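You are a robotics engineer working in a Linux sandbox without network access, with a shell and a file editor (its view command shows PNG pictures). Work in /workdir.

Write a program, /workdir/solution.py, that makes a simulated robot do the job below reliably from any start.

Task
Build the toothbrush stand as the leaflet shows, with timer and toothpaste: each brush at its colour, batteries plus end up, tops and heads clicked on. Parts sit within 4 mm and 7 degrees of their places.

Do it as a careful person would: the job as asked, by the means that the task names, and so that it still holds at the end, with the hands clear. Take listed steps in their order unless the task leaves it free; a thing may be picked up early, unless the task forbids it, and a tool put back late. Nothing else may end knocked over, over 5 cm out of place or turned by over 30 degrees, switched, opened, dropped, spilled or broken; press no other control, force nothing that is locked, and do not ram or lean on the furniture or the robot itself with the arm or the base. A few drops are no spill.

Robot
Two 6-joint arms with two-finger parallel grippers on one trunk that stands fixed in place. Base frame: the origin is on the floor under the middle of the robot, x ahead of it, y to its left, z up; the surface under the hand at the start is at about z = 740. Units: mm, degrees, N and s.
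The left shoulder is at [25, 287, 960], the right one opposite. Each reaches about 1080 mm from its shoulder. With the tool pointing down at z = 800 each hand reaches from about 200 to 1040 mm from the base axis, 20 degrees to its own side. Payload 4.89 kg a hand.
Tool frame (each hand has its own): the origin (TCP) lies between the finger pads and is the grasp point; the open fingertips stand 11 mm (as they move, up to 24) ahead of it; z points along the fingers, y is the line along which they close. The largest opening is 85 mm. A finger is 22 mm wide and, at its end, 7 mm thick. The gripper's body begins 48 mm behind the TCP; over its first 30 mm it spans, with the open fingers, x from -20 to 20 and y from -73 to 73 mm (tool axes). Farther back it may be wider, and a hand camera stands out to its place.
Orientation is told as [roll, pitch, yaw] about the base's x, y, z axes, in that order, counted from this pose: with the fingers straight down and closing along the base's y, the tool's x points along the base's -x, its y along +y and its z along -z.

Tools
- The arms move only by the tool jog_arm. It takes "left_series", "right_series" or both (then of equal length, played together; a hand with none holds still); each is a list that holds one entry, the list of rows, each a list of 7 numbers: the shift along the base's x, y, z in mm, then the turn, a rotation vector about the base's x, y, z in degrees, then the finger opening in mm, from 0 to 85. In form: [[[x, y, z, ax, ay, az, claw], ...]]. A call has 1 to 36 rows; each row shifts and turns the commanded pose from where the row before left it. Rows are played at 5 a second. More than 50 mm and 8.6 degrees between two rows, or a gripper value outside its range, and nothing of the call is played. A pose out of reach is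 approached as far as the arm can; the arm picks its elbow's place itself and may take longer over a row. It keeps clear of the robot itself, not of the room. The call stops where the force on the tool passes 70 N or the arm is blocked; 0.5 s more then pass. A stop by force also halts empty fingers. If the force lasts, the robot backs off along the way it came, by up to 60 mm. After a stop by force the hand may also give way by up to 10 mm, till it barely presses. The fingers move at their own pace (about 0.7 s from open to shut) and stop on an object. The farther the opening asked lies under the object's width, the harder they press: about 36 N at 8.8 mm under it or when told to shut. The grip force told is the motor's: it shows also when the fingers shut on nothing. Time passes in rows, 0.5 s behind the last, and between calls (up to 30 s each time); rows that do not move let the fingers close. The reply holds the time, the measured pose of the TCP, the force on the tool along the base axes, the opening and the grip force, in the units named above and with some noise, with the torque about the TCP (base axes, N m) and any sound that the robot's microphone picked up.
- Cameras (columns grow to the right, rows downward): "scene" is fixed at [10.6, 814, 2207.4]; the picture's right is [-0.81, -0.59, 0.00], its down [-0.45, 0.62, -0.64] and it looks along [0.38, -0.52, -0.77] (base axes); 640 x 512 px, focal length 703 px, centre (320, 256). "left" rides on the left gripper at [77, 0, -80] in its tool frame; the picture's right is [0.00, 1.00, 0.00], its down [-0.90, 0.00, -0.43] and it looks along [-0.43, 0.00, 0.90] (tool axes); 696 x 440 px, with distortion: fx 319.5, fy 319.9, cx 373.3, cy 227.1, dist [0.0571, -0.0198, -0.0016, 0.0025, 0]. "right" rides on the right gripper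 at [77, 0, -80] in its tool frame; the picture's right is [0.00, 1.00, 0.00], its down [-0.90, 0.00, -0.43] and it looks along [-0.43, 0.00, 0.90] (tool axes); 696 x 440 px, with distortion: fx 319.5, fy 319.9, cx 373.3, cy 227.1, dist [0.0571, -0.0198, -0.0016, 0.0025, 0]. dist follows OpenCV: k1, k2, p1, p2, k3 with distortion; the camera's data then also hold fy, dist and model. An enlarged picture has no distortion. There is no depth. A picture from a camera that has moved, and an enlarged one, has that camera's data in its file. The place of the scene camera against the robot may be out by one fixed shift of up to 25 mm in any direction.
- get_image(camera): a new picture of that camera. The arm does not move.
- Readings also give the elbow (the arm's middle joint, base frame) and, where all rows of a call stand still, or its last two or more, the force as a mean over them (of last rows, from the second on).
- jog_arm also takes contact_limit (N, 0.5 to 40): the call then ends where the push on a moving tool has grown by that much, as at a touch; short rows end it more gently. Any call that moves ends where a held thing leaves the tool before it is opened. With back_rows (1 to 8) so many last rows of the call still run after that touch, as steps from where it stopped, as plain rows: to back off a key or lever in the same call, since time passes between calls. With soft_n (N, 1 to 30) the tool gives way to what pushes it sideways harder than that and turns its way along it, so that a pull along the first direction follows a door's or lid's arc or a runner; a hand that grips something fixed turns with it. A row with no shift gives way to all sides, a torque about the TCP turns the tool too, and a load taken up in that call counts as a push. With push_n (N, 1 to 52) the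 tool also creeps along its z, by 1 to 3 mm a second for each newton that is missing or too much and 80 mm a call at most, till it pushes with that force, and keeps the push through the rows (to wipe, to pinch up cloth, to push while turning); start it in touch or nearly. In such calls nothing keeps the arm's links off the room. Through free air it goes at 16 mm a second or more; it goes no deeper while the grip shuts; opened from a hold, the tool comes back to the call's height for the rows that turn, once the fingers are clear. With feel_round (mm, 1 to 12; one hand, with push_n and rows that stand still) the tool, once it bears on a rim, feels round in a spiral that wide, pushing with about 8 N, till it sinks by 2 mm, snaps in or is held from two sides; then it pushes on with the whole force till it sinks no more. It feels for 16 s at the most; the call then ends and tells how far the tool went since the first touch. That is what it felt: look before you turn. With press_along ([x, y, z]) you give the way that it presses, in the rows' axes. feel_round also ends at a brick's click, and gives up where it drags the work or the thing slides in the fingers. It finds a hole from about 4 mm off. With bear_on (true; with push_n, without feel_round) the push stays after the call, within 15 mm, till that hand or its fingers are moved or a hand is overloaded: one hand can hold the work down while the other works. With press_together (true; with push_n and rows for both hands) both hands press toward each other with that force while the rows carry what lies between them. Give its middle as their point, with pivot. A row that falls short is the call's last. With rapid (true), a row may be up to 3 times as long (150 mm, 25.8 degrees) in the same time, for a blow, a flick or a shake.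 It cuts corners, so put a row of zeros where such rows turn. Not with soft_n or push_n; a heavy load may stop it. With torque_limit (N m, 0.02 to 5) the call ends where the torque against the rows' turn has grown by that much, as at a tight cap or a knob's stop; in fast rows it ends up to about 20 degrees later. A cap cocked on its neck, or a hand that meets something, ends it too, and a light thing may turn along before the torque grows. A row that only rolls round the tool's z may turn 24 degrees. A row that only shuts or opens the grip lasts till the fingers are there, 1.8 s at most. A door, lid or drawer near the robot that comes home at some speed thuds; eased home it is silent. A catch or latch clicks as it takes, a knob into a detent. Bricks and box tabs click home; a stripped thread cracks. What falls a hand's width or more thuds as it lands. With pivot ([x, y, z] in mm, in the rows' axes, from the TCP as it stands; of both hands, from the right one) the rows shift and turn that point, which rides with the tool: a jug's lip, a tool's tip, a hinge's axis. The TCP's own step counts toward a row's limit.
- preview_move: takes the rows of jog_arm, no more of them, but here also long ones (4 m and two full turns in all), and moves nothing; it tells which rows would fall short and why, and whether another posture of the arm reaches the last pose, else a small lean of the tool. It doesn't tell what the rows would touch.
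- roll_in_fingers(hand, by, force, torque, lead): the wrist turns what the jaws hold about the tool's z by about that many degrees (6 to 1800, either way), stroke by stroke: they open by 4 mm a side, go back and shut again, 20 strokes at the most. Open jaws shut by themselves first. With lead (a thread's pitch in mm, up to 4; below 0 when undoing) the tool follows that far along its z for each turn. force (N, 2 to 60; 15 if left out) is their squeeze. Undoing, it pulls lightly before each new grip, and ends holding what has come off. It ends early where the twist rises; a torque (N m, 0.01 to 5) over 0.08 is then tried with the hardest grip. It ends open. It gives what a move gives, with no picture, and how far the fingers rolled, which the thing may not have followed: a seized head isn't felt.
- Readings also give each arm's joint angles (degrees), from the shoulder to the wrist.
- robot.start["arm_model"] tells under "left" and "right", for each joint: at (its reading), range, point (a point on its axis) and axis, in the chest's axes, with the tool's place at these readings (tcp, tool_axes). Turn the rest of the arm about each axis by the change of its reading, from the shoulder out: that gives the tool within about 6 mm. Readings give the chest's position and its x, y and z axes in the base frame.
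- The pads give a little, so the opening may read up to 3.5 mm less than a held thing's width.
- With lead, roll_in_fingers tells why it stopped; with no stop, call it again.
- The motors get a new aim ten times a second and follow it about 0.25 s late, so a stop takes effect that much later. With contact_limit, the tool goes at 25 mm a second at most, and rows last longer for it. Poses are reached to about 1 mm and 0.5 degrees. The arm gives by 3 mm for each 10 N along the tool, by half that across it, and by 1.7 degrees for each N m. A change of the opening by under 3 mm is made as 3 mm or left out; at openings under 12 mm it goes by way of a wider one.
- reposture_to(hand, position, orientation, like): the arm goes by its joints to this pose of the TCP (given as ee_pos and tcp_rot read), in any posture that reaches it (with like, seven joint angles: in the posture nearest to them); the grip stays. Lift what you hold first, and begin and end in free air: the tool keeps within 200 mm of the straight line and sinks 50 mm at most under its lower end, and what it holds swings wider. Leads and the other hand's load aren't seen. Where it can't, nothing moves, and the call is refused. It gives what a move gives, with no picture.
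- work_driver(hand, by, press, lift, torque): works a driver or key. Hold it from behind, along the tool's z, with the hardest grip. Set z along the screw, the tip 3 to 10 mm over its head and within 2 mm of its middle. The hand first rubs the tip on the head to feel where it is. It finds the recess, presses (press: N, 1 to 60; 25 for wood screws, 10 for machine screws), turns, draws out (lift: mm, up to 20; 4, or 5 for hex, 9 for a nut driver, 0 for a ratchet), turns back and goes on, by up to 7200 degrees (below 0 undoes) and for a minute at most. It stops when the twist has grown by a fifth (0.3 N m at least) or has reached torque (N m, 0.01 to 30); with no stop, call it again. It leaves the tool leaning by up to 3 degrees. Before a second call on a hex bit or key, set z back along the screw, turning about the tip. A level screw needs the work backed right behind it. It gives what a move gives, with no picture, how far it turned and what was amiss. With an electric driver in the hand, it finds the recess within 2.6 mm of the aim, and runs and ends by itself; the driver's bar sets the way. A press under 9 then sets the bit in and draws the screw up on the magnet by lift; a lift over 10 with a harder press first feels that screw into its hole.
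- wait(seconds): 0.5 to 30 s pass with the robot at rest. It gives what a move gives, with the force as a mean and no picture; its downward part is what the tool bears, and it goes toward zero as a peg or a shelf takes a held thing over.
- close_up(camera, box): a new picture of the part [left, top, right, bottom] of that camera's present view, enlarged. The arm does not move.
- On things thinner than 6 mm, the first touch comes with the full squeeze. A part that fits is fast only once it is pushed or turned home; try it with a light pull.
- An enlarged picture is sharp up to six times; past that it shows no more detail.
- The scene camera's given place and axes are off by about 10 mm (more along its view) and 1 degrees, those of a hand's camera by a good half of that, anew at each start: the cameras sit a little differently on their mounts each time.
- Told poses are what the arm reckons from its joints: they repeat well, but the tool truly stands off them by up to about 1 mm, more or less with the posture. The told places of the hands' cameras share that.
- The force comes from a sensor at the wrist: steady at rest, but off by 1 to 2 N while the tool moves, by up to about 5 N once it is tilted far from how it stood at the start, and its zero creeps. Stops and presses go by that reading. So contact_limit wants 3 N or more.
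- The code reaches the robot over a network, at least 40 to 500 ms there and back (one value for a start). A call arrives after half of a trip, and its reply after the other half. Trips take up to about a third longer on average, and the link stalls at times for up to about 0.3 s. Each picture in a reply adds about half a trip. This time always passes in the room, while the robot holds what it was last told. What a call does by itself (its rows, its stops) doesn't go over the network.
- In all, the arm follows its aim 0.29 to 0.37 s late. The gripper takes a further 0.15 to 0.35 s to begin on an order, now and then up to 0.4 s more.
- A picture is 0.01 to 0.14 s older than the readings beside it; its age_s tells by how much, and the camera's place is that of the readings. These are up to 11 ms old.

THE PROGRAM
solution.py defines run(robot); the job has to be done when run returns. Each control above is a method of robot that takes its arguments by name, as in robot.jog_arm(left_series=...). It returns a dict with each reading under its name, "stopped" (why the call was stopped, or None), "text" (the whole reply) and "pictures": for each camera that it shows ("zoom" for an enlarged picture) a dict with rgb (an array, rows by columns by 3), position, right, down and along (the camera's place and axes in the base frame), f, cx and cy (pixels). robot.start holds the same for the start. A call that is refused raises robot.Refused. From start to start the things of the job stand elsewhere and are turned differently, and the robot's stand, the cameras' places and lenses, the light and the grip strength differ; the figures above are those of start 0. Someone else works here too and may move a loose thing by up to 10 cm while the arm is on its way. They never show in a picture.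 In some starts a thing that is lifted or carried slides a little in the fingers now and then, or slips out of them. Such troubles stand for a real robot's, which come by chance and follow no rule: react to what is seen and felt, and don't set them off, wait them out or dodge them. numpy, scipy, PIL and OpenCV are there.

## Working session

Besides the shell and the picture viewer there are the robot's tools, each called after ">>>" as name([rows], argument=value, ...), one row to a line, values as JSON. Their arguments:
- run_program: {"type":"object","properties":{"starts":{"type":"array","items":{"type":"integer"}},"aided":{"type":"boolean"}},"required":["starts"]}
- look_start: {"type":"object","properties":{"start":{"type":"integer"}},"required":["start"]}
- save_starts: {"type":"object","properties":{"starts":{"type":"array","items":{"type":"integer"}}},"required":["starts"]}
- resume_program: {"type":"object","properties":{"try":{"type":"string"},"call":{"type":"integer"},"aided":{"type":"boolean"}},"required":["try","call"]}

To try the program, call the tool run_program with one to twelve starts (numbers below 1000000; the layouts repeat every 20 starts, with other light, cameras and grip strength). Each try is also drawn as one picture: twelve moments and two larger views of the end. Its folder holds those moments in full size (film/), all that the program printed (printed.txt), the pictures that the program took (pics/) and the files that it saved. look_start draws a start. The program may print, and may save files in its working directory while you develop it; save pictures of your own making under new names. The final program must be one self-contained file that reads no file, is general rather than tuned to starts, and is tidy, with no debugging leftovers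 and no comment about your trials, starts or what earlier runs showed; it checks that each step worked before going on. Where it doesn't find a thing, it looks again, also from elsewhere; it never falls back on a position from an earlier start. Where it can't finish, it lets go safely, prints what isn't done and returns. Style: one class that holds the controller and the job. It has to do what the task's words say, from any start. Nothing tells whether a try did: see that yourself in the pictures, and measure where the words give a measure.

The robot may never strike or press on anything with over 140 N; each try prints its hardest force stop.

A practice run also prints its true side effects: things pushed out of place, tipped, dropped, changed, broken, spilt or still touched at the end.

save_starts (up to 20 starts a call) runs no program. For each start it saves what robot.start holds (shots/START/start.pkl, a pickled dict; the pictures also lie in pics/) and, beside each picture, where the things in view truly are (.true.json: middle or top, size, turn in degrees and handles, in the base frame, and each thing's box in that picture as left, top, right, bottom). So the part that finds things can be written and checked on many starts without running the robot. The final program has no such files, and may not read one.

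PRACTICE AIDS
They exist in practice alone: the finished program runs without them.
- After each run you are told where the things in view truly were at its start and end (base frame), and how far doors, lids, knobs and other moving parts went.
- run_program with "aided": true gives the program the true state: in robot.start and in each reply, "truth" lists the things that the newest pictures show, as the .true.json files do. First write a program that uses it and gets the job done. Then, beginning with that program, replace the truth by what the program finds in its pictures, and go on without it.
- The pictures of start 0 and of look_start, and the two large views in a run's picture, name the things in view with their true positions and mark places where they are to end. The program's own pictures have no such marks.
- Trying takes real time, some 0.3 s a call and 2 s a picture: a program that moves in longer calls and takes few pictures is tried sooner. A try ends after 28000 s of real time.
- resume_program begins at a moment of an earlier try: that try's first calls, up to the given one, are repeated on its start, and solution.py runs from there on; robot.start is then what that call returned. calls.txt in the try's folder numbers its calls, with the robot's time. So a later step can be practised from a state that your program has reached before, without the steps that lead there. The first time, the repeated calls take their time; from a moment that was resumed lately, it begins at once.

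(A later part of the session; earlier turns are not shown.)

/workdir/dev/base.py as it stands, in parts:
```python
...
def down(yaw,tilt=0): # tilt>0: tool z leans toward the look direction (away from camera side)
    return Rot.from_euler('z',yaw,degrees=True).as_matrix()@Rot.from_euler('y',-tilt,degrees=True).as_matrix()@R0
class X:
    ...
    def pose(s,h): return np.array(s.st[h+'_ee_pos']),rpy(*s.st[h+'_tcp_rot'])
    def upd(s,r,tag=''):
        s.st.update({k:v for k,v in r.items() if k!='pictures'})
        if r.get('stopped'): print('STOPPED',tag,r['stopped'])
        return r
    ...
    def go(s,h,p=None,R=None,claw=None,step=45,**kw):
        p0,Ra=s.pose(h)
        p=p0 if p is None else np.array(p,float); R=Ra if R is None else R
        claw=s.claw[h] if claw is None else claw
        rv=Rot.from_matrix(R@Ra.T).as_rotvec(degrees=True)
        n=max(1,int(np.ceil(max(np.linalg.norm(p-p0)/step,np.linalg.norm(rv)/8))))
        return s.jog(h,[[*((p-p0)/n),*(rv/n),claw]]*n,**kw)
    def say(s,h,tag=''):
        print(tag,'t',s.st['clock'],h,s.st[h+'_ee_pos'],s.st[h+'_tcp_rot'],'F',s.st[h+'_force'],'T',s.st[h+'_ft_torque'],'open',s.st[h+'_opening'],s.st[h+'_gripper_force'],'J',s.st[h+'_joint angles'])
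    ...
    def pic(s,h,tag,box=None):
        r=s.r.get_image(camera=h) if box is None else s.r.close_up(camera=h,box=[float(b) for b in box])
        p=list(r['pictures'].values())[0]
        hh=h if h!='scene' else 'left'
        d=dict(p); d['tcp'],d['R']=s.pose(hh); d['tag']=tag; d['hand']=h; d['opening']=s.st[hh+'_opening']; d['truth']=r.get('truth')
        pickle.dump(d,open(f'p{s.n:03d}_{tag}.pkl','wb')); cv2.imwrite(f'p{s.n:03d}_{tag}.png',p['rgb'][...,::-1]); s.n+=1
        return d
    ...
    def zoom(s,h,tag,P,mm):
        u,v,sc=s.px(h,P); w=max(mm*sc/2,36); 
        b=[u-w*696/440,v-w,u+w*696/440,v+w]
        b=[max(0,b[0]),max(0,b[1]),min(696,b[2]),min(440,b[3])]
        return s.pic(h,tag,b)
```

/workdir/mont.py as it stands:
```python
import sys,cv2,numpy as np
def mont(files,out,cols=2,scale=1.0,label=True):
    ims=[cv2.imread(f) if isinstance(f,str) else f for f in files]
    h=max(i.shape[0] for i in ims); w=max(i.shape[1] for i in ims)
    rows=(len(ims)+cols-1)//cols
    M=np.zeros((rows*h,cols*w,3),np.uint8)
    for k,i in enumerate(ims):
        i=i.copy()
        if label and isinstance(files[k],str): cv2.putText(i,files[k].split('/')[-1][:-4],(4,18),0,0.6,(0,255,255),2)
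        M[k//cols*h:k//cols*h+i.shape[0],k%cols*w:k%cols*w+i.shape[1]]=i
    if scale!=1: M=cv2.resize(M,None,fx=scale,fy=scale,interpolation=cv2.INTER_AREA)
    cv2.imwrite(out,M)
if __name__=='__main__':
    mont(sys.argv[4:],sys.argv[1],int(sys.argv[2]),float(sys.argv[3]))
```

>>> run_program(starts=[7])

```text
start 7: the program ran to its end; ended at 214 s after 162 calls; force stops 0; side effects: none; picture: runs/004_start7/film.png
truly, at the start (base frame, mm): stone stand middle [543.0, -55.0, 753.0], turned -90.0 degrees; white liner middle [379.0, -28.0, 756.0], turned -90.0 degrees; red brush barrel middle [688.0, -19.0, 769.0], turned 149.0 degrees; brush battery middle [530.0, 347.0, 765.0], turned 41.0 degrees; yellow brush barrel middle [648.0, 119.0, 769.0], turned -72.0 degrees; brush battery middle [496.0, 281.0, 765.0], turned -15.0 degrees; green brush barrel middle [471.0, 387.0, 769.0], turned -7.0 degrees; brush battery middle [709.0, 359.0, 765.0], turned -92.0 degrees; blue brush barrel middle [370.0, 212.0, 769.0], turned -3.0 degrees; brush battery middle [662.0, 404.0, 765.0], turned 52.0 degrees; sand timer middle [438.0, 51.0, 782.0], turned 34.0 degrees; mint toothpaste middle [410.0, -198.0, 800.0], turned 25.0 degrees; red motor top middle [441.0, -335.0, 751.0], turned -156.0 degrees; red brush head middle [672.0, -440.0, 789.0], turned -106.0 degrees; yellow motor top middle [435.0, -410.0, 751.0], turned -174.0 degrees; yellow brush head middle [684.0, -397.0, 789.0], turned -106.0 degrees
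truly, at the end (base frame, mm): stone stand middle [543.0, -55.0, 753.0], turned -90.0 degrees; white liner middle [379.0, -28.0, 756.0], turned -90.0 degrees; red brush barrel middle [688.0, -19.0, 769.0], turned 149.0 degrees; brush battery middle [530.0, 347.0, 765.0], turned 41.0 degrees; yellow brush barrel middle [648.0, 119.0, 769.0], turned -72.0 degrees; brush battery middle [496.0, 281.0, 765.0], turned -15.0 degrees; green brush barrel middle [471.0, 387.0, 769.0], turned -7.0 degrees; brush battery middle [709.0, 359.0, 765.0], turned -92.0 degrees; blue brush barrel middle [370.0, 212.0, 769.0], turned -3.0 degrees; brush battery middle [662.0, 404.0, 765.0], turned 52.0 degrees; sand timer middle [438.0, 51.0, 782.0], turned 34.0 degrees; mint toothpaste middle [410.0, -198.0, 800.0], turned 25.0 degrees; red motor top middle [441.0, -335.0, 751.0], turned -156.0 degrees; red brush head middle [672.0, -440.0, 789.0], turned -106.0 degrees; yellow motor top middle [435.0, -410.0, 751.0], turned -174.0 degrees; yellow brush head middle [684.0, -397.0, 789.0], turned -106.0 degrees
settle t 4.2 left [500.0, 0.2, 1049.8] [0.0, 0.0, 0.0] F [-0.2, 0.0, 0.0] T [0.0, -0.04, 0.0] open 85.1 0.1 J [30.9, 14.9, 0.0, 86.7, 101.6, 90.0, 30.9]
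settle t 5.4 left [500.0, 0.2, 1049.8] [0.0, 0.0, 0.0] F [-0.1, -0.2, 0.2] T [0.02, -0.02, 0.0] open 85.1 0.1 J [30.9, 14.9, 0.0, 86.7, 101.6, 90.0, 30.9]
settle t 6.5 left [500.0, 0.2, 1049.9] [0.0, 0.0, 0.0] F [0.0, 0.0, -0.1] T [0.0, 0.0, 0.0] open 85.1 0.1 J [30.9, 14.9, 0.0, 86.7, 101.6, 90.0, 30.9]
settle t 7.7 left [500.0, 0.2, 1049.8] [0.0, 0.0, 0.0] F [-0.1, 0.1, 0.2] T [-0.02, 0.0, 0.0] open 85.1 0.1 J [30.9, 14.9, 0.0, 86.7, 101.6, 90.0, 30.9]
step 0.2 t 9.0 left [500.0, 0.2, 1049.9] [0.0, 0.0, 0.0] F [0.0, 0.0, 0.3] T [-0.01, 0.0, 0.0] open 85.1 0.2 J [30.9, 14.9, 0.0, 86.7, 101.6, 90.0, 30.9]
step 0.2 t 10.4 left [500.0, 0.2, 1049.9] [0.0, 0.0, 0.0] F [0.0, -0.1, 0.2] T [0.01, 0.0, 0.0] open 85.1 0.1 J [30.9, 14.9, 0.0, 86.7, 101.6, 90.0, 30.9]
step 0.2 t 11.8 left [501.0, 1.0, 1049.9] [0.0, 0.0, 0.0] F [-0.3, 0.3, 0.1] T [-0.03, -0.05, 0.01] open 85.1 0.1 J [30.8, 14.9, 0.0, 86.7, 101.6, 90.0, 30.8]
step -0.2 t 13.1 left [500.9, 1.0, 1050.0] [0.0, 0.0, 0.0] F [0.0, 0.2, 0.2] T [-0.03, -0.01, 0.0] open 85.1 0.1 J [30.8, 14.9, 0.0, 86.7, 101.6, 90.0, 30.8]
step -0.2 t 14.5 left [500.1, 0.2, 1050.0] [0.0, 0.0, 0.0] F [0.3, 0.0, 0.3] T [0.0, 0.03, 0.0] open 85.1 0.1 J [30.9, 14.9, 0.0, 86.7, 101.6, 90.0, 30.9]
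step -0.2 t 15.8 left [500.1, 0.2, 1050.0] [0.0, 0.0, 0.0] F [0.1, 0.0, 0.4] T [0.0, 0.0, 0.0] open 85.1 0.1 J [30.9, 14.9, 0.0, 86.7, 101.6, 90.0, 30.9]
step -0.5 t 17.2 left [499.5, -0.5, 1049.0] [0.0, 0.0, 0.0] F [0.2, 0.1, -0.1] T [-0.01, 0.04, 0.0] open 85.1 0.0 J [31.0, 14.9, 0.0, 86.8, 101.7, 90.0, 31.0]
step 1 t 18.5 left [500.0, 0.4, 1049.9] [0.0, 0.0, 0.0] F [0.4, 0.1, 0.1] T [-0.01, 0.06, 0.0] open 85.1 0.0 J [30.9, 14.9, 0.0, 86.7, 101.6, 90.0, 30.9]
step -1 t 19.9 left [499.2, -0.4, 1048.9] [0.0, 0.0, 0.0] F [0.5, 0.0, 0.1] T [-0.01, 0.08, 0.0] open 85.1 0.0 J [31.0, 14.9, 0.0, 86.8, 101.7, 90.0, 31.0]
```

```bash
cd /workdir; d=runs/004_start7; python3 mont.py pics/a.png 2 1 $d/p*hole*.png $d/p*barrelside.png $d/p*battside.png $d/p*headfront.png; python3 mont.py pics/b.png 2 1 $d/p*headside.png $d/p*top*.png $d/p*paste*.png $d/p*leaflet2.png;  python3 mont.py pics/c.png 4 0.5 $d/p*call.png; cat $d/pics/$(ls $d/pics | grep zoom.json | sed -n 17p)
```

```text
{"position": [416.0, -56.1, 1147.0], "right": [-0.0002, 1.0, 0.0016], "down": [0.8994, -0.0005, 0.4372], "along": [0.4372, 0.0015, -0.8994], "f": 327.4, "cx": 375.2, "cy": 226.4, "age_s": 0.117}
```

View /workdir/pics/a.png

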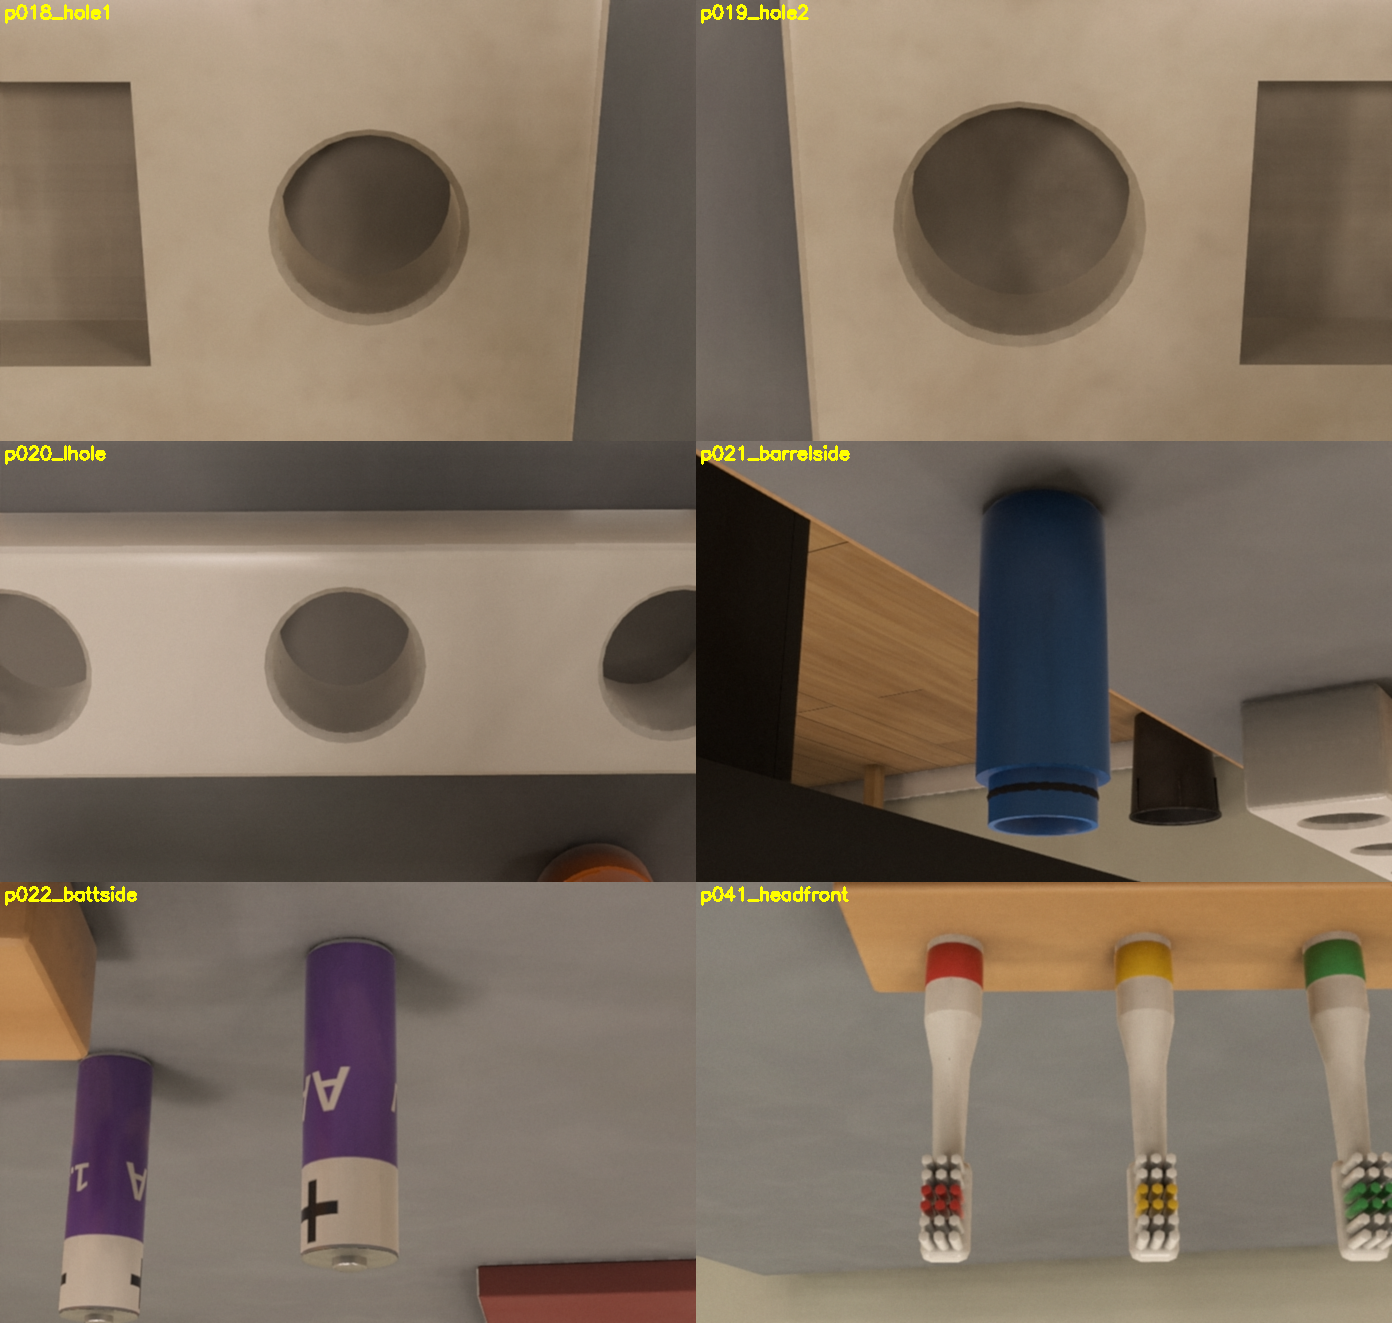

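View /workdir/pics/b.png

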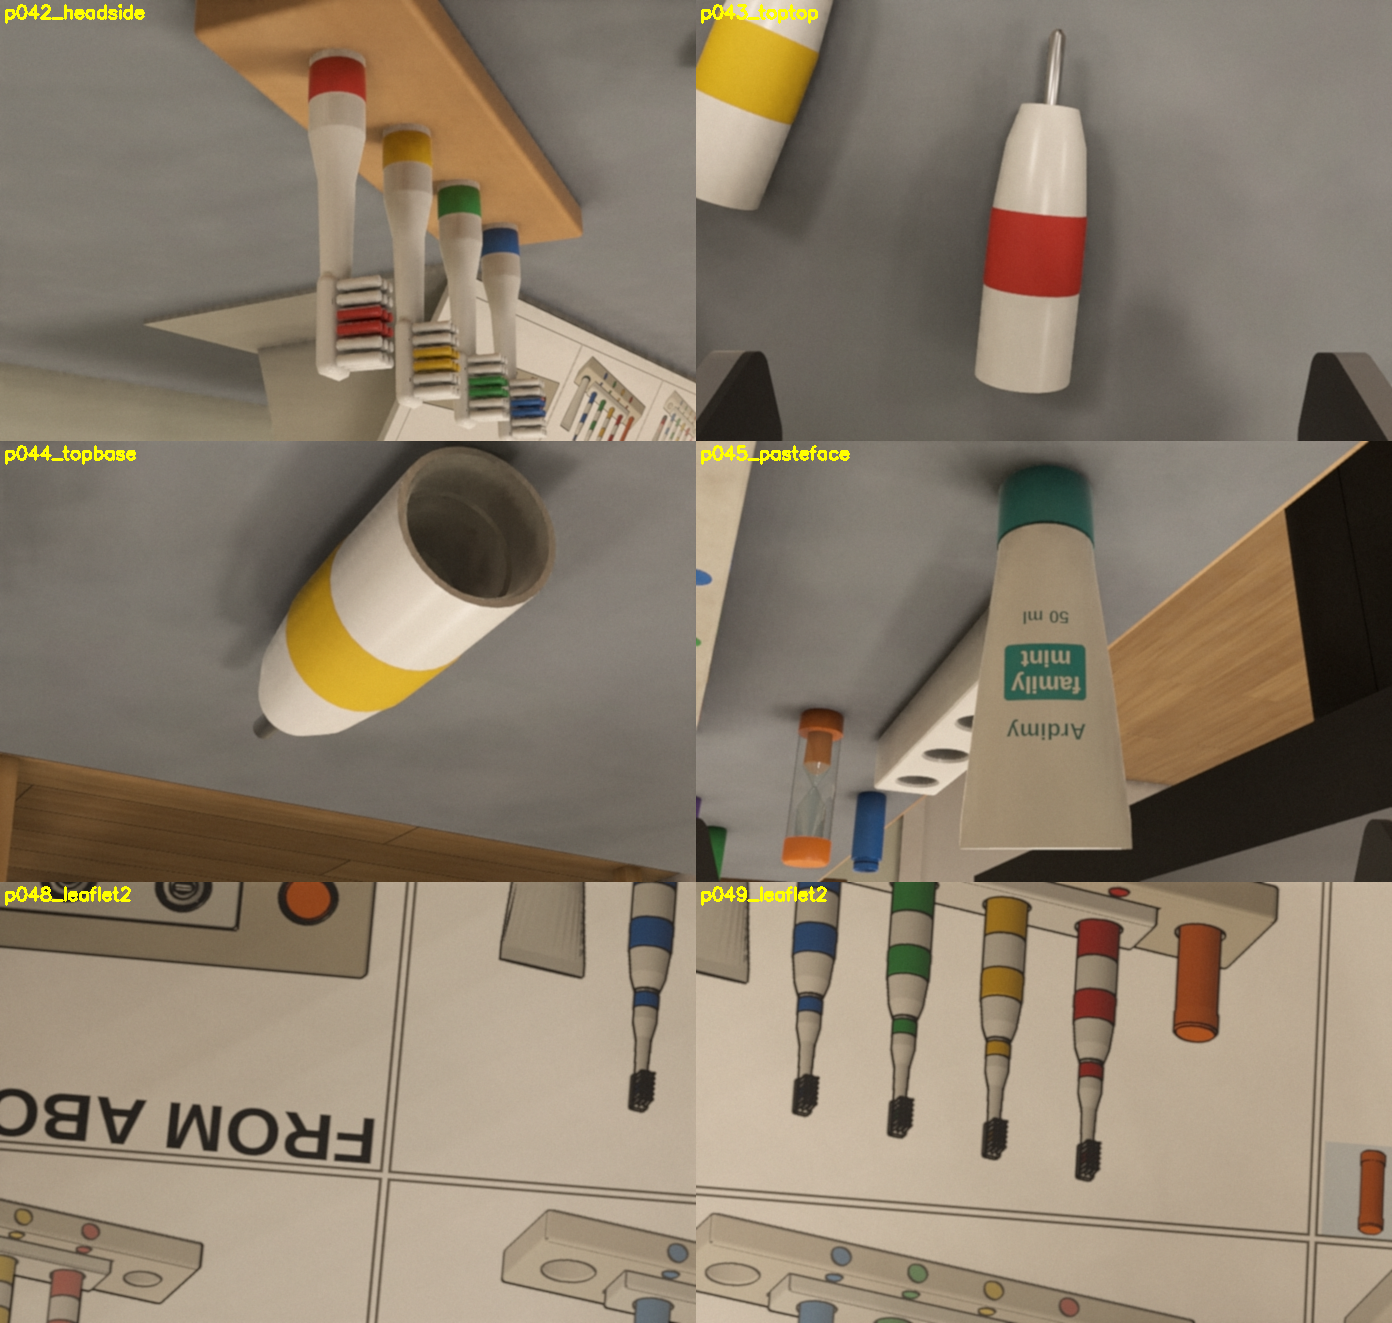

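```bash
cd /workdir; cat > dev/fit0.py <<'E'
import numpy as np, cv2, pickle, glob
from types import SimpleNamespace as NS
from scipy.spatial.transform import Rotation as Rot
from scipy.optimize import least_squares
np.set_printoptions(precision=2,suppress=True,linewidth=200)
def load(f,half=0.5):
    d=pickle.load(open(f,'rb'))
    A=np.array([d['right'],d['down'],d['along']]); u,_,vt=np.linalg.svd(A); A=u@vt
    return NS(img=cv2.GaussianBlur(d['rgb'].astype(np.float32),(0,0),0.8),rgb=d['rgb'],pos0=np.array(d['position']),ax0=A,pos=np.array(d['position']),ax=A,f=d['f'],c=np.array([d['cx'],d['cy']])-half,tcp=d['tcp'],R=d['R'],name=f,opening=d['opening'])
def correct(v,k):
    v.pos=v.pos0+k[:3]@v.ax0; v.ax=Rot.from_rotvec(np.radians(k[3:6])).as_matrix()@v.ax0
def project(v,P):
    c=(P-v.pos)@v.ax.T
    return c[...,:2]/c[...,2:]*v.f+v.c
def ring(c,r,n=32):
    a=np.arange(n)*2*np.pi/n
    return np.array(c)+r*np.c_[np.cos(a),np.sin(a),0*a],np.c_[-np.sin(a),np.cos(a),0*a]
def line(a,b,n=20):
    a=np.array(a,float);b=np.array(b,float);t=(np.arange(n)+.5)/n
    return a+t[:,None]*(b-a),np.tile((b-a)/np.linalg.norm(b-a),(n,1))
def search(v,P,T,rng):
    u=project(v,P); t=project(v,P+.01*T)-u; t/=np.linalg.norm(t,axis=1)[:,None]; n=np.c_[-t[:,1],t[:,0]]
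    s=np.arange(-rng-1,rng+1.01,.5)
    prof=0
    for o in(-1,0,1):
        q=(u[:,None]+s[None,:,None]*n[:,None]+o*t[:,None]).astype(np.float32)
        prof=prof+cv2.remap(v.img,q[...,0],q[...,1],cv2.INTER_CUBIC,borderMode=cv2.BORDER_REPLICATE)/3
    g=np.linalg.norm(prof[:,2:]-prof[:,:-2],axis=2); s=s[1:-1]
    pk=(g[:,1:-1]>g[:,:-2])&(g[:,1:-1]>=g[:,2:])
    sc=np.where(pk,np.minimum(g[:,1:-1],25)*np.exp(-(s[1:-1]/rng)**2),0); i=sc.argmax(1)+1; k=np.arange(len(u))
    a,b,c=g[k,i-1],g[k,i],g[k,i+1]; d=s[i]+.25*(a-c)/np.minimum(a-2*b+c,-1e-6)
    h,w=v.img.shape[:2]
    ok=(sc.max(1)>2.5)&(u[:,0]>3)&(u[:,0]<w-4)&(u[:,1]>3)&(u[:,1]<h-4)
    return u+np.where(ok,d,0)[:,None]*n,n,ok
def draw(v,P,out=None,z=1):
    im=cv2.resize(v.rgb[...,::-1],None,fx=z,fy=z,interpolation=cv2.INTER_CUBIC)
    for q in project(v,P):
        if abs(q).max()<3000: cv2.circle(im,tuple(np.round(((q+.5)*z-.5)*16).astype(int)),12,(255,0,255),-1,cv2.LINE_AA,4)
    if out: cv2.imwrite(out,im)
    return im
def Rz(a):
    c,s=np.cos(np.radians(a)),np.sin(np.radians(a)); return np.array([[c,-s,0],[s,c,0],[0,0,1]])
E
cat > dev/ba.py <<'E'
from fit0 import *
import sys
def dots(v):
    hsv=cv2.cvtColor(v.rgb,cv2.COLOR_RGB2HSV); out=[]
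    for i,(h0) in enumerate((0,22,62,108)):
        dh=np.abs((hsv[...,0].astype(int)-h0+90)%180-90)
        m=((dh<(10 if i<2 else 18))&(hsv[...,1]>(130 if i<2 else 70))).astype(np.uint8)
        n,l,st,c=cv2.connectedComponentsWithStats(m)
        P=np.array([543-30,-55+82.5-55*i,766.]); u=project(v,P)
        d=np.linalg.norm(c-u,axis=1)+1000*(st[:,4]<60); d[0]=1e9
        out.append(c[d.argmin()] if d.min()<30 else [np.nan]*2)
    return np.array(out)
def model(g):
    # g: dot pitch, dot y, dot r, pocket hx, hy, pocket cy, h1x,h1y,h1r,h2x,h2y,h2r
    parts=[ring([(i-1.5)*g[0],g[1],0],g[2],24) for i in range(4)]
    hx,hy,cy=g[3:6]
    parts+=[line([-hx+3,cy+s*hy,0],[hx-3,cy+s*hy,0],30) for s in(-1,1)]+[line([s*hx,cy-hy+3,0],[s*hx,cy+hy-3,0],12) for s in(-1,1)]
    parts+=[ring([g[6],g[7],0],g[8]),ring([g[9],g[10],0],g[11])]
    return np.vstack([p[0] for p in parts]),np.vstack([p[1] for p in parts])
g0=np.array([55,-29,6,111,21,0,-142,0,14.5,142,0,18.])
NOM=np.array([[0,1,0],[-.9027,0,-.4303],[-.4303,0,.9027]])
for hand in 'lr':
  for mode in ('cam','tcp'):
    vs=[load(f) for f in sorted(glob.glob(f'../runs/004_start7/p*cal{hand}.pkl'))]
    if mode=='tcp':
        for v in vs: v.pos0=v.tcp+v.R@[77,0,-79.]
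    D=[dots(v) for v in vs]
    def place(x,P): return P@Rz(x[9]).T+x[6:9]
    def r0(x):
        r=[]
        for v,d in zip(vs,D):
            correct(v,x); r.append(np.nan_to_num(project(v,place(x,np.array([[(i-1.5)*55,-29,0] for i in range(4)])))-d).ravel())
        return np.concatenate(r+[x[:3]/6,x[3:6]/.6])
    x=least_squares(r0,np.r_[np.zeros(6),543,-55,766,-90],loss='soft_l1').x
    x=np.r_[x,g0]
    for rng in (8,5,3,2):
        obs=[]
        for v in vs:
            correct(v,x); P,T=model(x[10:]); obs.append(search(v,place(x,P),T@Rz(x[9]).T,rng))
        def res(x,per=False):
            P=place(x,model(x[10:])[0]); r=[]
            for v,(q,n,ok) in zip(vs,obs):
                correct(v,x); r.append((((project(v,P)-q)*n).sum(1))[ok]*np.linalg.norm(v.pos-x[6:9])/v.f)
            if per: return r
            return np.concatenate(r+[[x[15]*100]])
        x=least_squares(res,x,loss='cauchy',f_scale=.3).x
    print(hand,mode,'cam',x[:6],'stand',x[6:10],'g',x[10:])
    print('  rms',np.array([np.sqrt(np.median(r**2)) for r in res(x,True)]))
    # per view offsets
    offs=[]
    for v,(q,n,ok) in zip(vs,obs):
        correct(v,x); P0=model(x[10:])[0]
        def rr(d): return (((project(v,P0@Rz(x[9]+d[3]).T+x[6:9]+d[:3])-q)*n).sum(1))[ok]
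        o=least_squares(rr,np.zeros(4),loss='cauchy',f_scale=.5); offs.append([*o.x,np.median(abs(o.fun))])
    print(np.array(offs).T)
    pickle.dump(x,open(f'cal_{hand}_{mode}.pkl','wb'))
    draw(vs[2],place(x,model(x[10:])[0]),f'../pics/ba{hand}.png',2)
E
cd dev; time python3 ba.py
```

```text
l cam cam [-1.29 -0.48 -8.35 -0.   -0.35 -0.19] stand [543.72 -56.28 765.49 -89.98] g [  55.08  -29.61    5.6   110.69   20.6     0.   -143.34   -0.07   13.95  143.32    0.03   17.63]
  rms [0.1  0.08 0.06 0.09 0.16 0.14 0.07 0.07 0.09 0.08 0.12 0.09 0.09 0.08 0.14 0.07]
[[ 0.03  0.08 -0.02  0.08 -0.15 -0.    0.02 -0.05  0.1   0.07 -0.06  0.09 -0.01 -0.01  0.08  0.03]
 [-0.16 -0.15  0.04  0.03 -0.08  0.24 -0.13 -0.01 -0.06  0.06  0.34 -0.09  0.01 -0.07  0.27  0.01]
 [-0.05 -0.18 -0.06  0.09 -0.11 -0.    0.2   0.02  0.04 -0.02  0.28  0.38  0.28 -0.15 -0.07 -0.17]
 [ 0.    0.01 -0.    0.01  0.02 -0.01  0.01  0.01 -0.01  0.03 -0.01 -0.06  0.02 -0.04  0.01 -0.  ]
 [ 0.09  0.09  0.08  0.09  0.1   0.09  0.09  0.11  0.08  0.08  0.13  0.08  0.1   0.11  0.11  0.1 ]]
l tcp cam [-1.19  0.27 -8.41 -0.09 -0.33 -0.24] stand [543.12 -55.35 765.98 -90.04] g [  55.    -29.56    5.59  110.54   20.57    0.   -143.11   -0.09   13.93  143.13    0.06   17.58]
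  rms [0.06 0.08 0.08 0.07 0.14 0.08 0.07 0.08 0.06 0.17 0.13 0.09 0.06 0.15 0.12 0.06]
[[ 0.05  0.12  0.05  0.01 -0.13 -0.06 -0.06 -0.06  0.06  0.19 -0.09  0.03  0.04 -0.04  0.01  0.03]
 [-0.01  0.02 -0.05  0.02 -0.13 -0.1   0.12 -0.12  0.07  0.12  0.15  0.22 -0.03 -0.25  0.21 -0.01]
 [-0.17 -0.02  0.09 -0.16  0.03  0.06 -0.12 -0.13 -0.14 -0.04  0.4   0.24 -0.08  0.07 -0.02  0.14]
 [-0.    0.01  0.    0.01  0.01  0.   -0.   -0.01  0.02  0.03 -0.01 -0.04  0.02 -0.04 -0.   -0.  ]
 [ 0.08  0.09  0.08  0.1   0.1   0.11  0.11  0.14  0.08  0.1   0.1   0.09  0.1   0.12  0.11  0.1 ]]
r cam cam [2.38 2.19 5.33 0.15 0.59 0.03] stand [543.   -54.7  765.64 -89.95] g [  55.06  -29.6     5.58  110.65   20.59    0.   -143.22   -0.06   13.97  143.38    0.01   17.59]
  rms [0.13 0.08 0.08 0.07 0.06 0.09 0.12 0.05 0.1  0.09 0.17 0.06 0.15 0.11 0.16 0.09]
[[ 0.18 -0.02 -0.09  0.02  0.05  0.07 -0.04 -0.   -0.01  0.1  -0.2   0.    0.17 -0.11  0.26 -0.  ]
 [ 0.05 -0.1  -0.03  0.06  0.05  0.09 -0.15  0.03 -0.19  0.03  0.01  0.03 -0.05 -0.12  0.36  0.06]
 [ 0.01 -0.07 -0.03  0.08 -0.1   0.03 -0.12 -0.03  0.08  0.08  0.11  0.15  0.17  0.02 -0.36 -0.23]
 [ 0.02  0.02 -0.01 -0.01  0.01 -0.04 -0.01  0.02  0.01  0.01 -0.03 -0.05  0.02 -0.01  0.02  0.01]
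 [ 0.1   0.09  0.09  0.1   0.08  0.1   0.11  0.08  0.09  0.11  0.1   0.08  0.13  0.09  0.1   0.11]]
r tcp cam [1.96 2.12 5.47 0.2  0.52 0.02] stand [543.26 -55.53 766.17 -89.94] g [  54.97  -29.56    5.57  110.52   20.57    0.   -143.16   -0.03   13.97  143.19   -0.01   17.54]
  rms [0.09 0.12 0.13 0.1  0.12 0.08 0.12 0.08 0.12 0.15 0.22 0.08 0.09 0.06 0.22 0.09]
[[ 0.09  0.08  0.08  0.02 -0.1   0.03  0.06  0.07 -0.11 -0.11 -0.16  0.04  0.06 -0.01  0.16 -0.03]
 [-0.07 -0.18  0.19  0.13  0.11 -0.1   0.22 -0.01 -0.05 -0.17 -0.24 -0.06  0.08 -0.06  0.51 -0.05]
 [ 0.03 -0.05 -0.11 -0.02  0.21 -0.17 -0.19 -0.07 -0.11  0.06  0.24 -0.03  0.02  0.09 -0.2  -0.14]
 [ 0.01  0.01  0.   -0.    0.01 -0.02  0.01  0.03  0.    0.03 -0.04 -0.06  0.02 -0.02  0.01  0.01]
 [ 0.1   0.08  0.1   0.11  0.08  0.11  0.13  0.09  0.11  0.11  0.11  0.1   0.13  0.09  0.11  0.12]]
real	0m5.193s
user	0m7.716s
sys	0m0.400s
```

```bash
cd /workdir/dev; cat > rect.py <<'E'
from fit0 import *
def get(f,hand):
    v=load(glob.glob(f)[0]); v.pos0=v.tcp+v.R@[77,0,-79.]; correct(v,pickle.load(open(f'cal_{hand}_tcp.pkl','rb'))); return v
def rect(v,base,axis,z0,z1,w,s=8,side=None):
    base=np.array(base,float);axis=np.array(axis,float)
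    e=np.cross(axis,v.pos-base) if side is None else np.array(side,float); e/=np.linalg.norm(e)
    zz=np.arange(z1,z0,-1/s); xx=np.arange(-w,w,1/s)
    P=base+zz[:,None,None]*axis+xx[None,:,None]*e
    u=project(v,P).astype(np.float32); im=cv2.remap(v.rgb[...,::-1],u[...,0],u[...,1],cv2.INTER_CUBIC)
    im=np.clip(im*1.4,0,255).astype(np.uint8)
    for z in range(int(np.ceil(z0/5)*5),int(z1)+1,5):
        y=int((z1-z)*s); cv2.line(im,(0,y),(12 if z%10 else 25,y),(0,255,255),1)
        for x in range(-int(w//5)*5,int(w)+1,5): cv2.circle(im,(int((x+w)*s),y),1,(255,0,255),-1)
        if z%10==0: cv2.putText(im,str(z),(26,y+4),0,.4,(0,255,255),1)
    return im
if __name__=='__main__':
    D='../runs/004_start7/'
    a=np.radians(-156); ax=np.array([np.cos(a),np.sin(a),-.017])
    ims=[rect(get(D+'p*barrelside.pkl','l'),[370,212,740],[0,0,1],-5,95,17),
    rect(get(D+'p*battside.pkl','l'),[662,404,740],[0,0,1],-5,95,14),
    rect(get(D+'p*toptop.pkl','r'),np.array([441,-335,751])-41.5*ax,ax,-5,95,17),
    rect(get(D+'p*headfront.pkl','r'),[684,-397,752],[0,0,1],-5,95,14),
    rect(get(D+'p*headside.pkl','r'),[672,-440,752],[0,0,1],-5,95,19,side=[np.cos(np.radians(164)),np.sin(np.radians(164)),0]),
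    ]
    cv2.imwrite('../pics/a.png',np.hstack(ims))
    ims=[rect(get(D+'p*pasteface.pkl','r'),[410,-198,740],[0,0,1],-5,125,30,6),rect(get(D+'p*pasteface.pkl','r'),[438,51,740],[0,0,1],-5,125,22,6)]
    cv2.imwrite('../pics/b.png',np.hstack(ims))
E
python3 rect.py
```

```text
(no output)
```

View /workdir/pics/a.png

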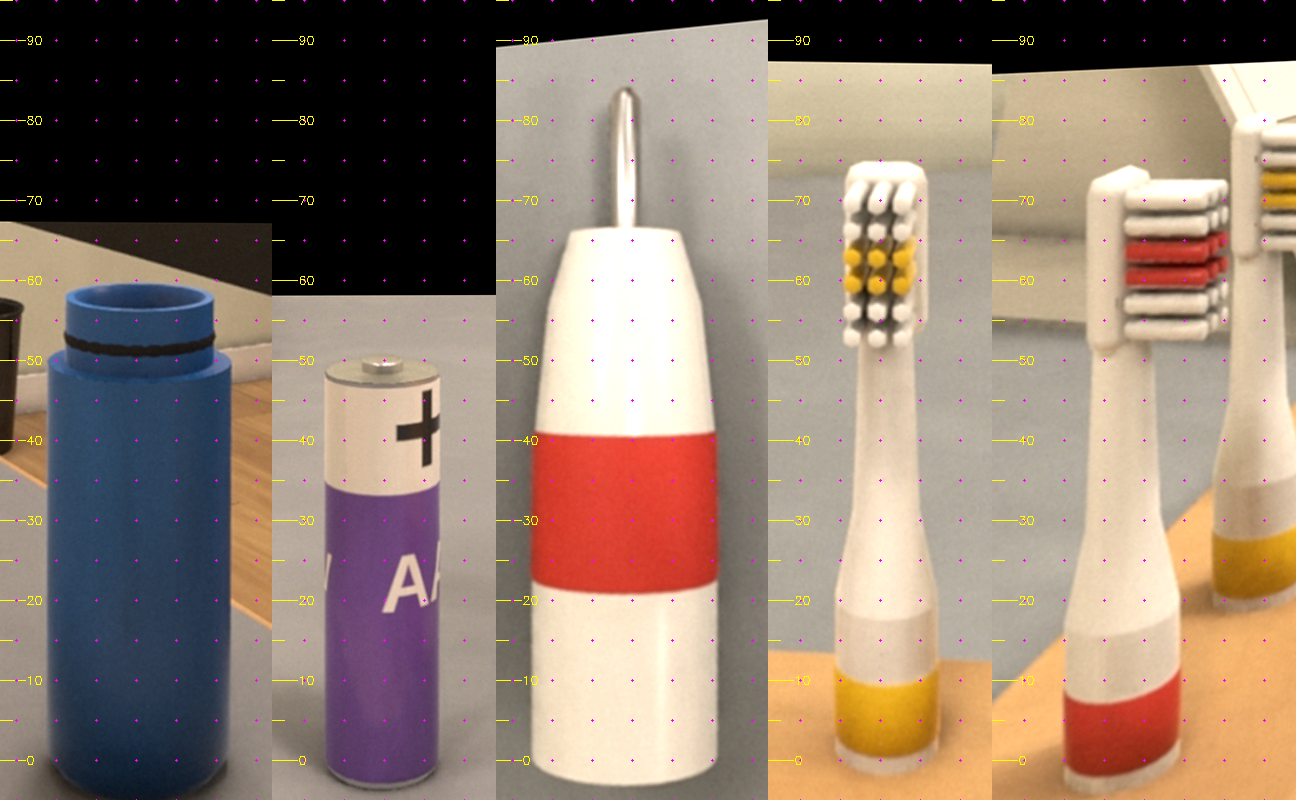

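View /workdir/pics/b.png

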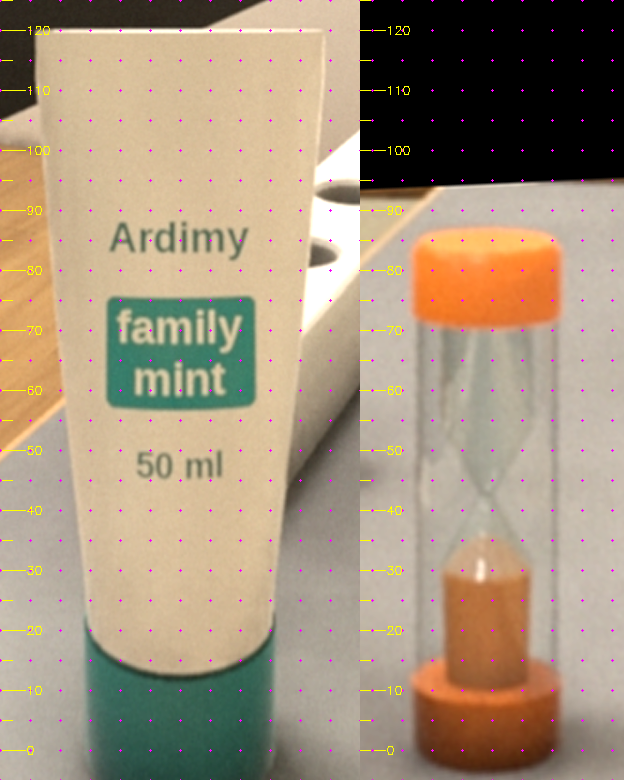

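```bash
cd /workdir; cat > dev/e3.py <<'E'
def run(robot):
    x=X(robot); L,R='left','right'
    def look(h,P,dist,yaw,tilt):
        Rm=down(yaw,tilt); al=Rm@np.array([-.43,0,.903])
        c=np.array(P)-dist*al
        x.go(h,c-Rm@np.array([77,0,-80.]),Rm); x.upd(robot.wait(seconds=0.7)); x.say(h)
    x.go(R,[520,-330,1000],down(0))
    x.go(L,[520,200,1100],down(-90))
    look(L,[520,-330,1050],480,-90,60)
    def shot(tag,mm=260):
        x.upd(robot.wait(seconds=1.5)); d=x.zoom(L,tag,[520,-330,1060],mm); pickle.dump((x.pose(R),x.st['right_opening']),open(f'other_{tag}.pkl','wb'))
    shot('side85'); shot('sidewide',480)
    x.go(R,R=down(90)); shot('front85')
    for c in (50,35,23,10):
        x.go(R,claw=c); shot(f'front{c}',170)
    x.go(R,R=down(-90),claw=23); x.go(R,R=down(-90)); shot('back23')
    x.go(R,[520,-330,1080],down(0))
    x.go(R,[520,-330,1080],down(0,0),claw=85)
    x.go(L,[520,200,1100],down(-90))
    x.go(L,[600,300,1100],down(0)); x.upd(robot.wait(seconds=0.7)); x.pic(L,'lefta',[0,0,696,440]); x.zoom(L,'block',[620,300,760],160)
    x.go(L,[720,50,1120],down(0)); x.upd(robot.wait(seconds=0.7)); x.pic(L,'leafa',[0,0,696,440])
    x.go(L,[800,330,1050],down(-70,20)); x.upd(robot.wait(seconds=0.7)); x.pic(L,'leafb',[0,0,696,440])
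    x.go(R,[680,-380,950],down(0)); x.upd(robot.wait(seconds=0.7)); x.zoom(R,'rack',[690,-380,760],160)
    x.go(R,[470,-300,1000],down(110,0)); x.upd(robot.wait(seconds=0.7)); x.zoom(R,'pasteback',[410,-198,800],160)
    x.go(R,[380,-270,950],down(25,30)); x.upd(robot.wait(seconds=0.7)); x.zoom(R,'pasteedge',[410,-198,800],160)
E
cat dev/base.py dev/e3.py > solution.py
```

```text
(no output)
```

>>> run_program(starts=[7], aided=true)

```text
start 7: the program ran to its end; ended at 76 s after 49 calls; force stops 0; side effects: none; picture: runs/005_start7/film.png
truly, at the start (base frame, mm): stone stand middle [543.0, -55.0, 753.0], turned -90.0 degrees; white liner middle [379.0, -28.0, 756.0], turned -90.0 degrees; red brush barrel middle [688.0, -19.0, 769.0], turned 149.0 degrees; brush battery middle [530.0, 347.0, 765.0], turned 41.0 degrees; yellow brush barrel middle [648.0, 119.0, 769.0], turned -72.0 degrees; brush battery middle [496.0, 281.0, 765.0], turned -15.0 degrees; green brush barrel middle [471.0, 387.0, 769.0], turned -7.0 degrees; brush battery middle [709.0, 359.0, 765.0], turned -92.0 degrees; blue brush barrel middle [370.0, 212.0, 769.0], turned -3.0 degrees; brush battery middle [662.0, 404.0, 765.0], turned 52.0 degrees; sand timer middle [438.0, 51.0, 782.0], turned 34.0 degrees; mint toothpaste middle [410.0, -198.0, 800.0], turned 25.0 degrees; red motor top middle [441.0, -335.0, 751.0], turned -156.0 degrees; red brush head middle [672.0, -440.0, 789.0], turned -106.0 degrees; yellow motor top middle [435.0, -410.0, 751.0], turned -174.0 degrees; yellow brush head middle [684.0, -397.0, 789.0], turned -106.0 degrees
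truly, at the end (base frame, mm): stone stand middle [543.0, -55.0, 753.0], turned -90.0 degrees; white liner middle [379.0, -28.0, 756.0], turned -90.0 degrees; red brush barrel middle [688.0, -19.0, 769.0], turned 149.0 degrees; brush battery middle [530.0, 347.0, 765.0], turned 41.0 degrees; yellow brush barrel middle [648.0, 119.0, 769.0], turned -72.0 degrees; brush battery middle [496.0, 281.0, 765.0], turned -15.0 degrees; green brush barrel middle [471.0, 387.0, 769.0], turned -7.0 degrees; brush battery middle [709.0, 359.0, 765.0], turned -92.0 degrees; blue brush barrel middle [370.0, 212.0, 769.0], turned -3.0 degrees; brush battery middle [662.0, 404.0, 765.0], turned 52.0 degrees; sand timer middle [438.0, 51.0, 782.0], turned 34.0 degrees; mint toothpaste middle [410.0, -198.0, 800.0], turned 25.0 degrees; red motor top middle [441.0, -335.0, 751.0], turned -156.0 degrees; red brush head middle [672.0, -440.0, 789.0], turned -106.0 degrees; yellow motor top middle [435.0, -410.0, 751.0], turned -174.0 degrees; yellow brush head middle [684.0, -397.0, 789.0], turned -106.0 degrees
 t 8.2 left [520.0, 40.2, 1114.5] [0.0, -59.7, -89.9] F [2.2, 1.5, -2.5] T [-0.48, 0.12, -0.3] open 85.1 0.1 J [4.5, 2.1, 0.0, 112.3, 122.2, 30.6, -81.0]
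```

```bash
cd /workdir/dev; cat > r2.py <<'E'
from rect import *
D='../runs/005_start7/'
def g(tag,z0,z1,w,s,side):
    (p,R),o=pickle.load(open(D+f'other_{tag}.pkl','rb'))
    v=get(D+f'p*{tag}.pkl','l')
    zz=np.arange(z0,z1,1/s); xx=np.arange(-w,w,1/s)
    P=p+zz[:,None,None]*R[:,2]+xx[None,:,None]*R[:,side]
    u=project(v,P).astype(np.float32); im=cv2.remap(v.rgb[...,::-1],u[...,0],u[...,1],cv2.INTER_CUBIC)
    im=(255*(im/255)**.55).astype(np.uint8)
    for z in range(int(np.ceil(z0/10)*10),int(z1)+1,10):
        y=int((z-z0)*s)
        for x in range(-int(w//10)*10,int(w)+1,10): cv2.circle(im,(int((x+w)*s),y),1 if x%50 else 2,(255,0,255),-1)
        if z%20==0: cv2.putText(im,str(z),(2,y+4),0,.4,(0,0,255),1)
    return im
a=np.hstack([g('side85',-180,30,125,2.8,0),g('front85',-180,30,110,2.8,1)])
b=np.hstack([g(f'front{c}',-90,30,72,3.05,1) for c in (50,23,10)])
w=min(a.shape[1],b.shape[1])
cv2.imwrite('../pics/a.png',np.vstack([a[:,:w],b[:,:w]]))
E
python3 r2.py; cd ..; d=runs/005_start7; python3 mont.py pics/b.png 2 1 $d/p*sidewide.png $d/p*block.png $d/p*leaf?.png $d/p*paste*.png
```

```text
(no output)
```

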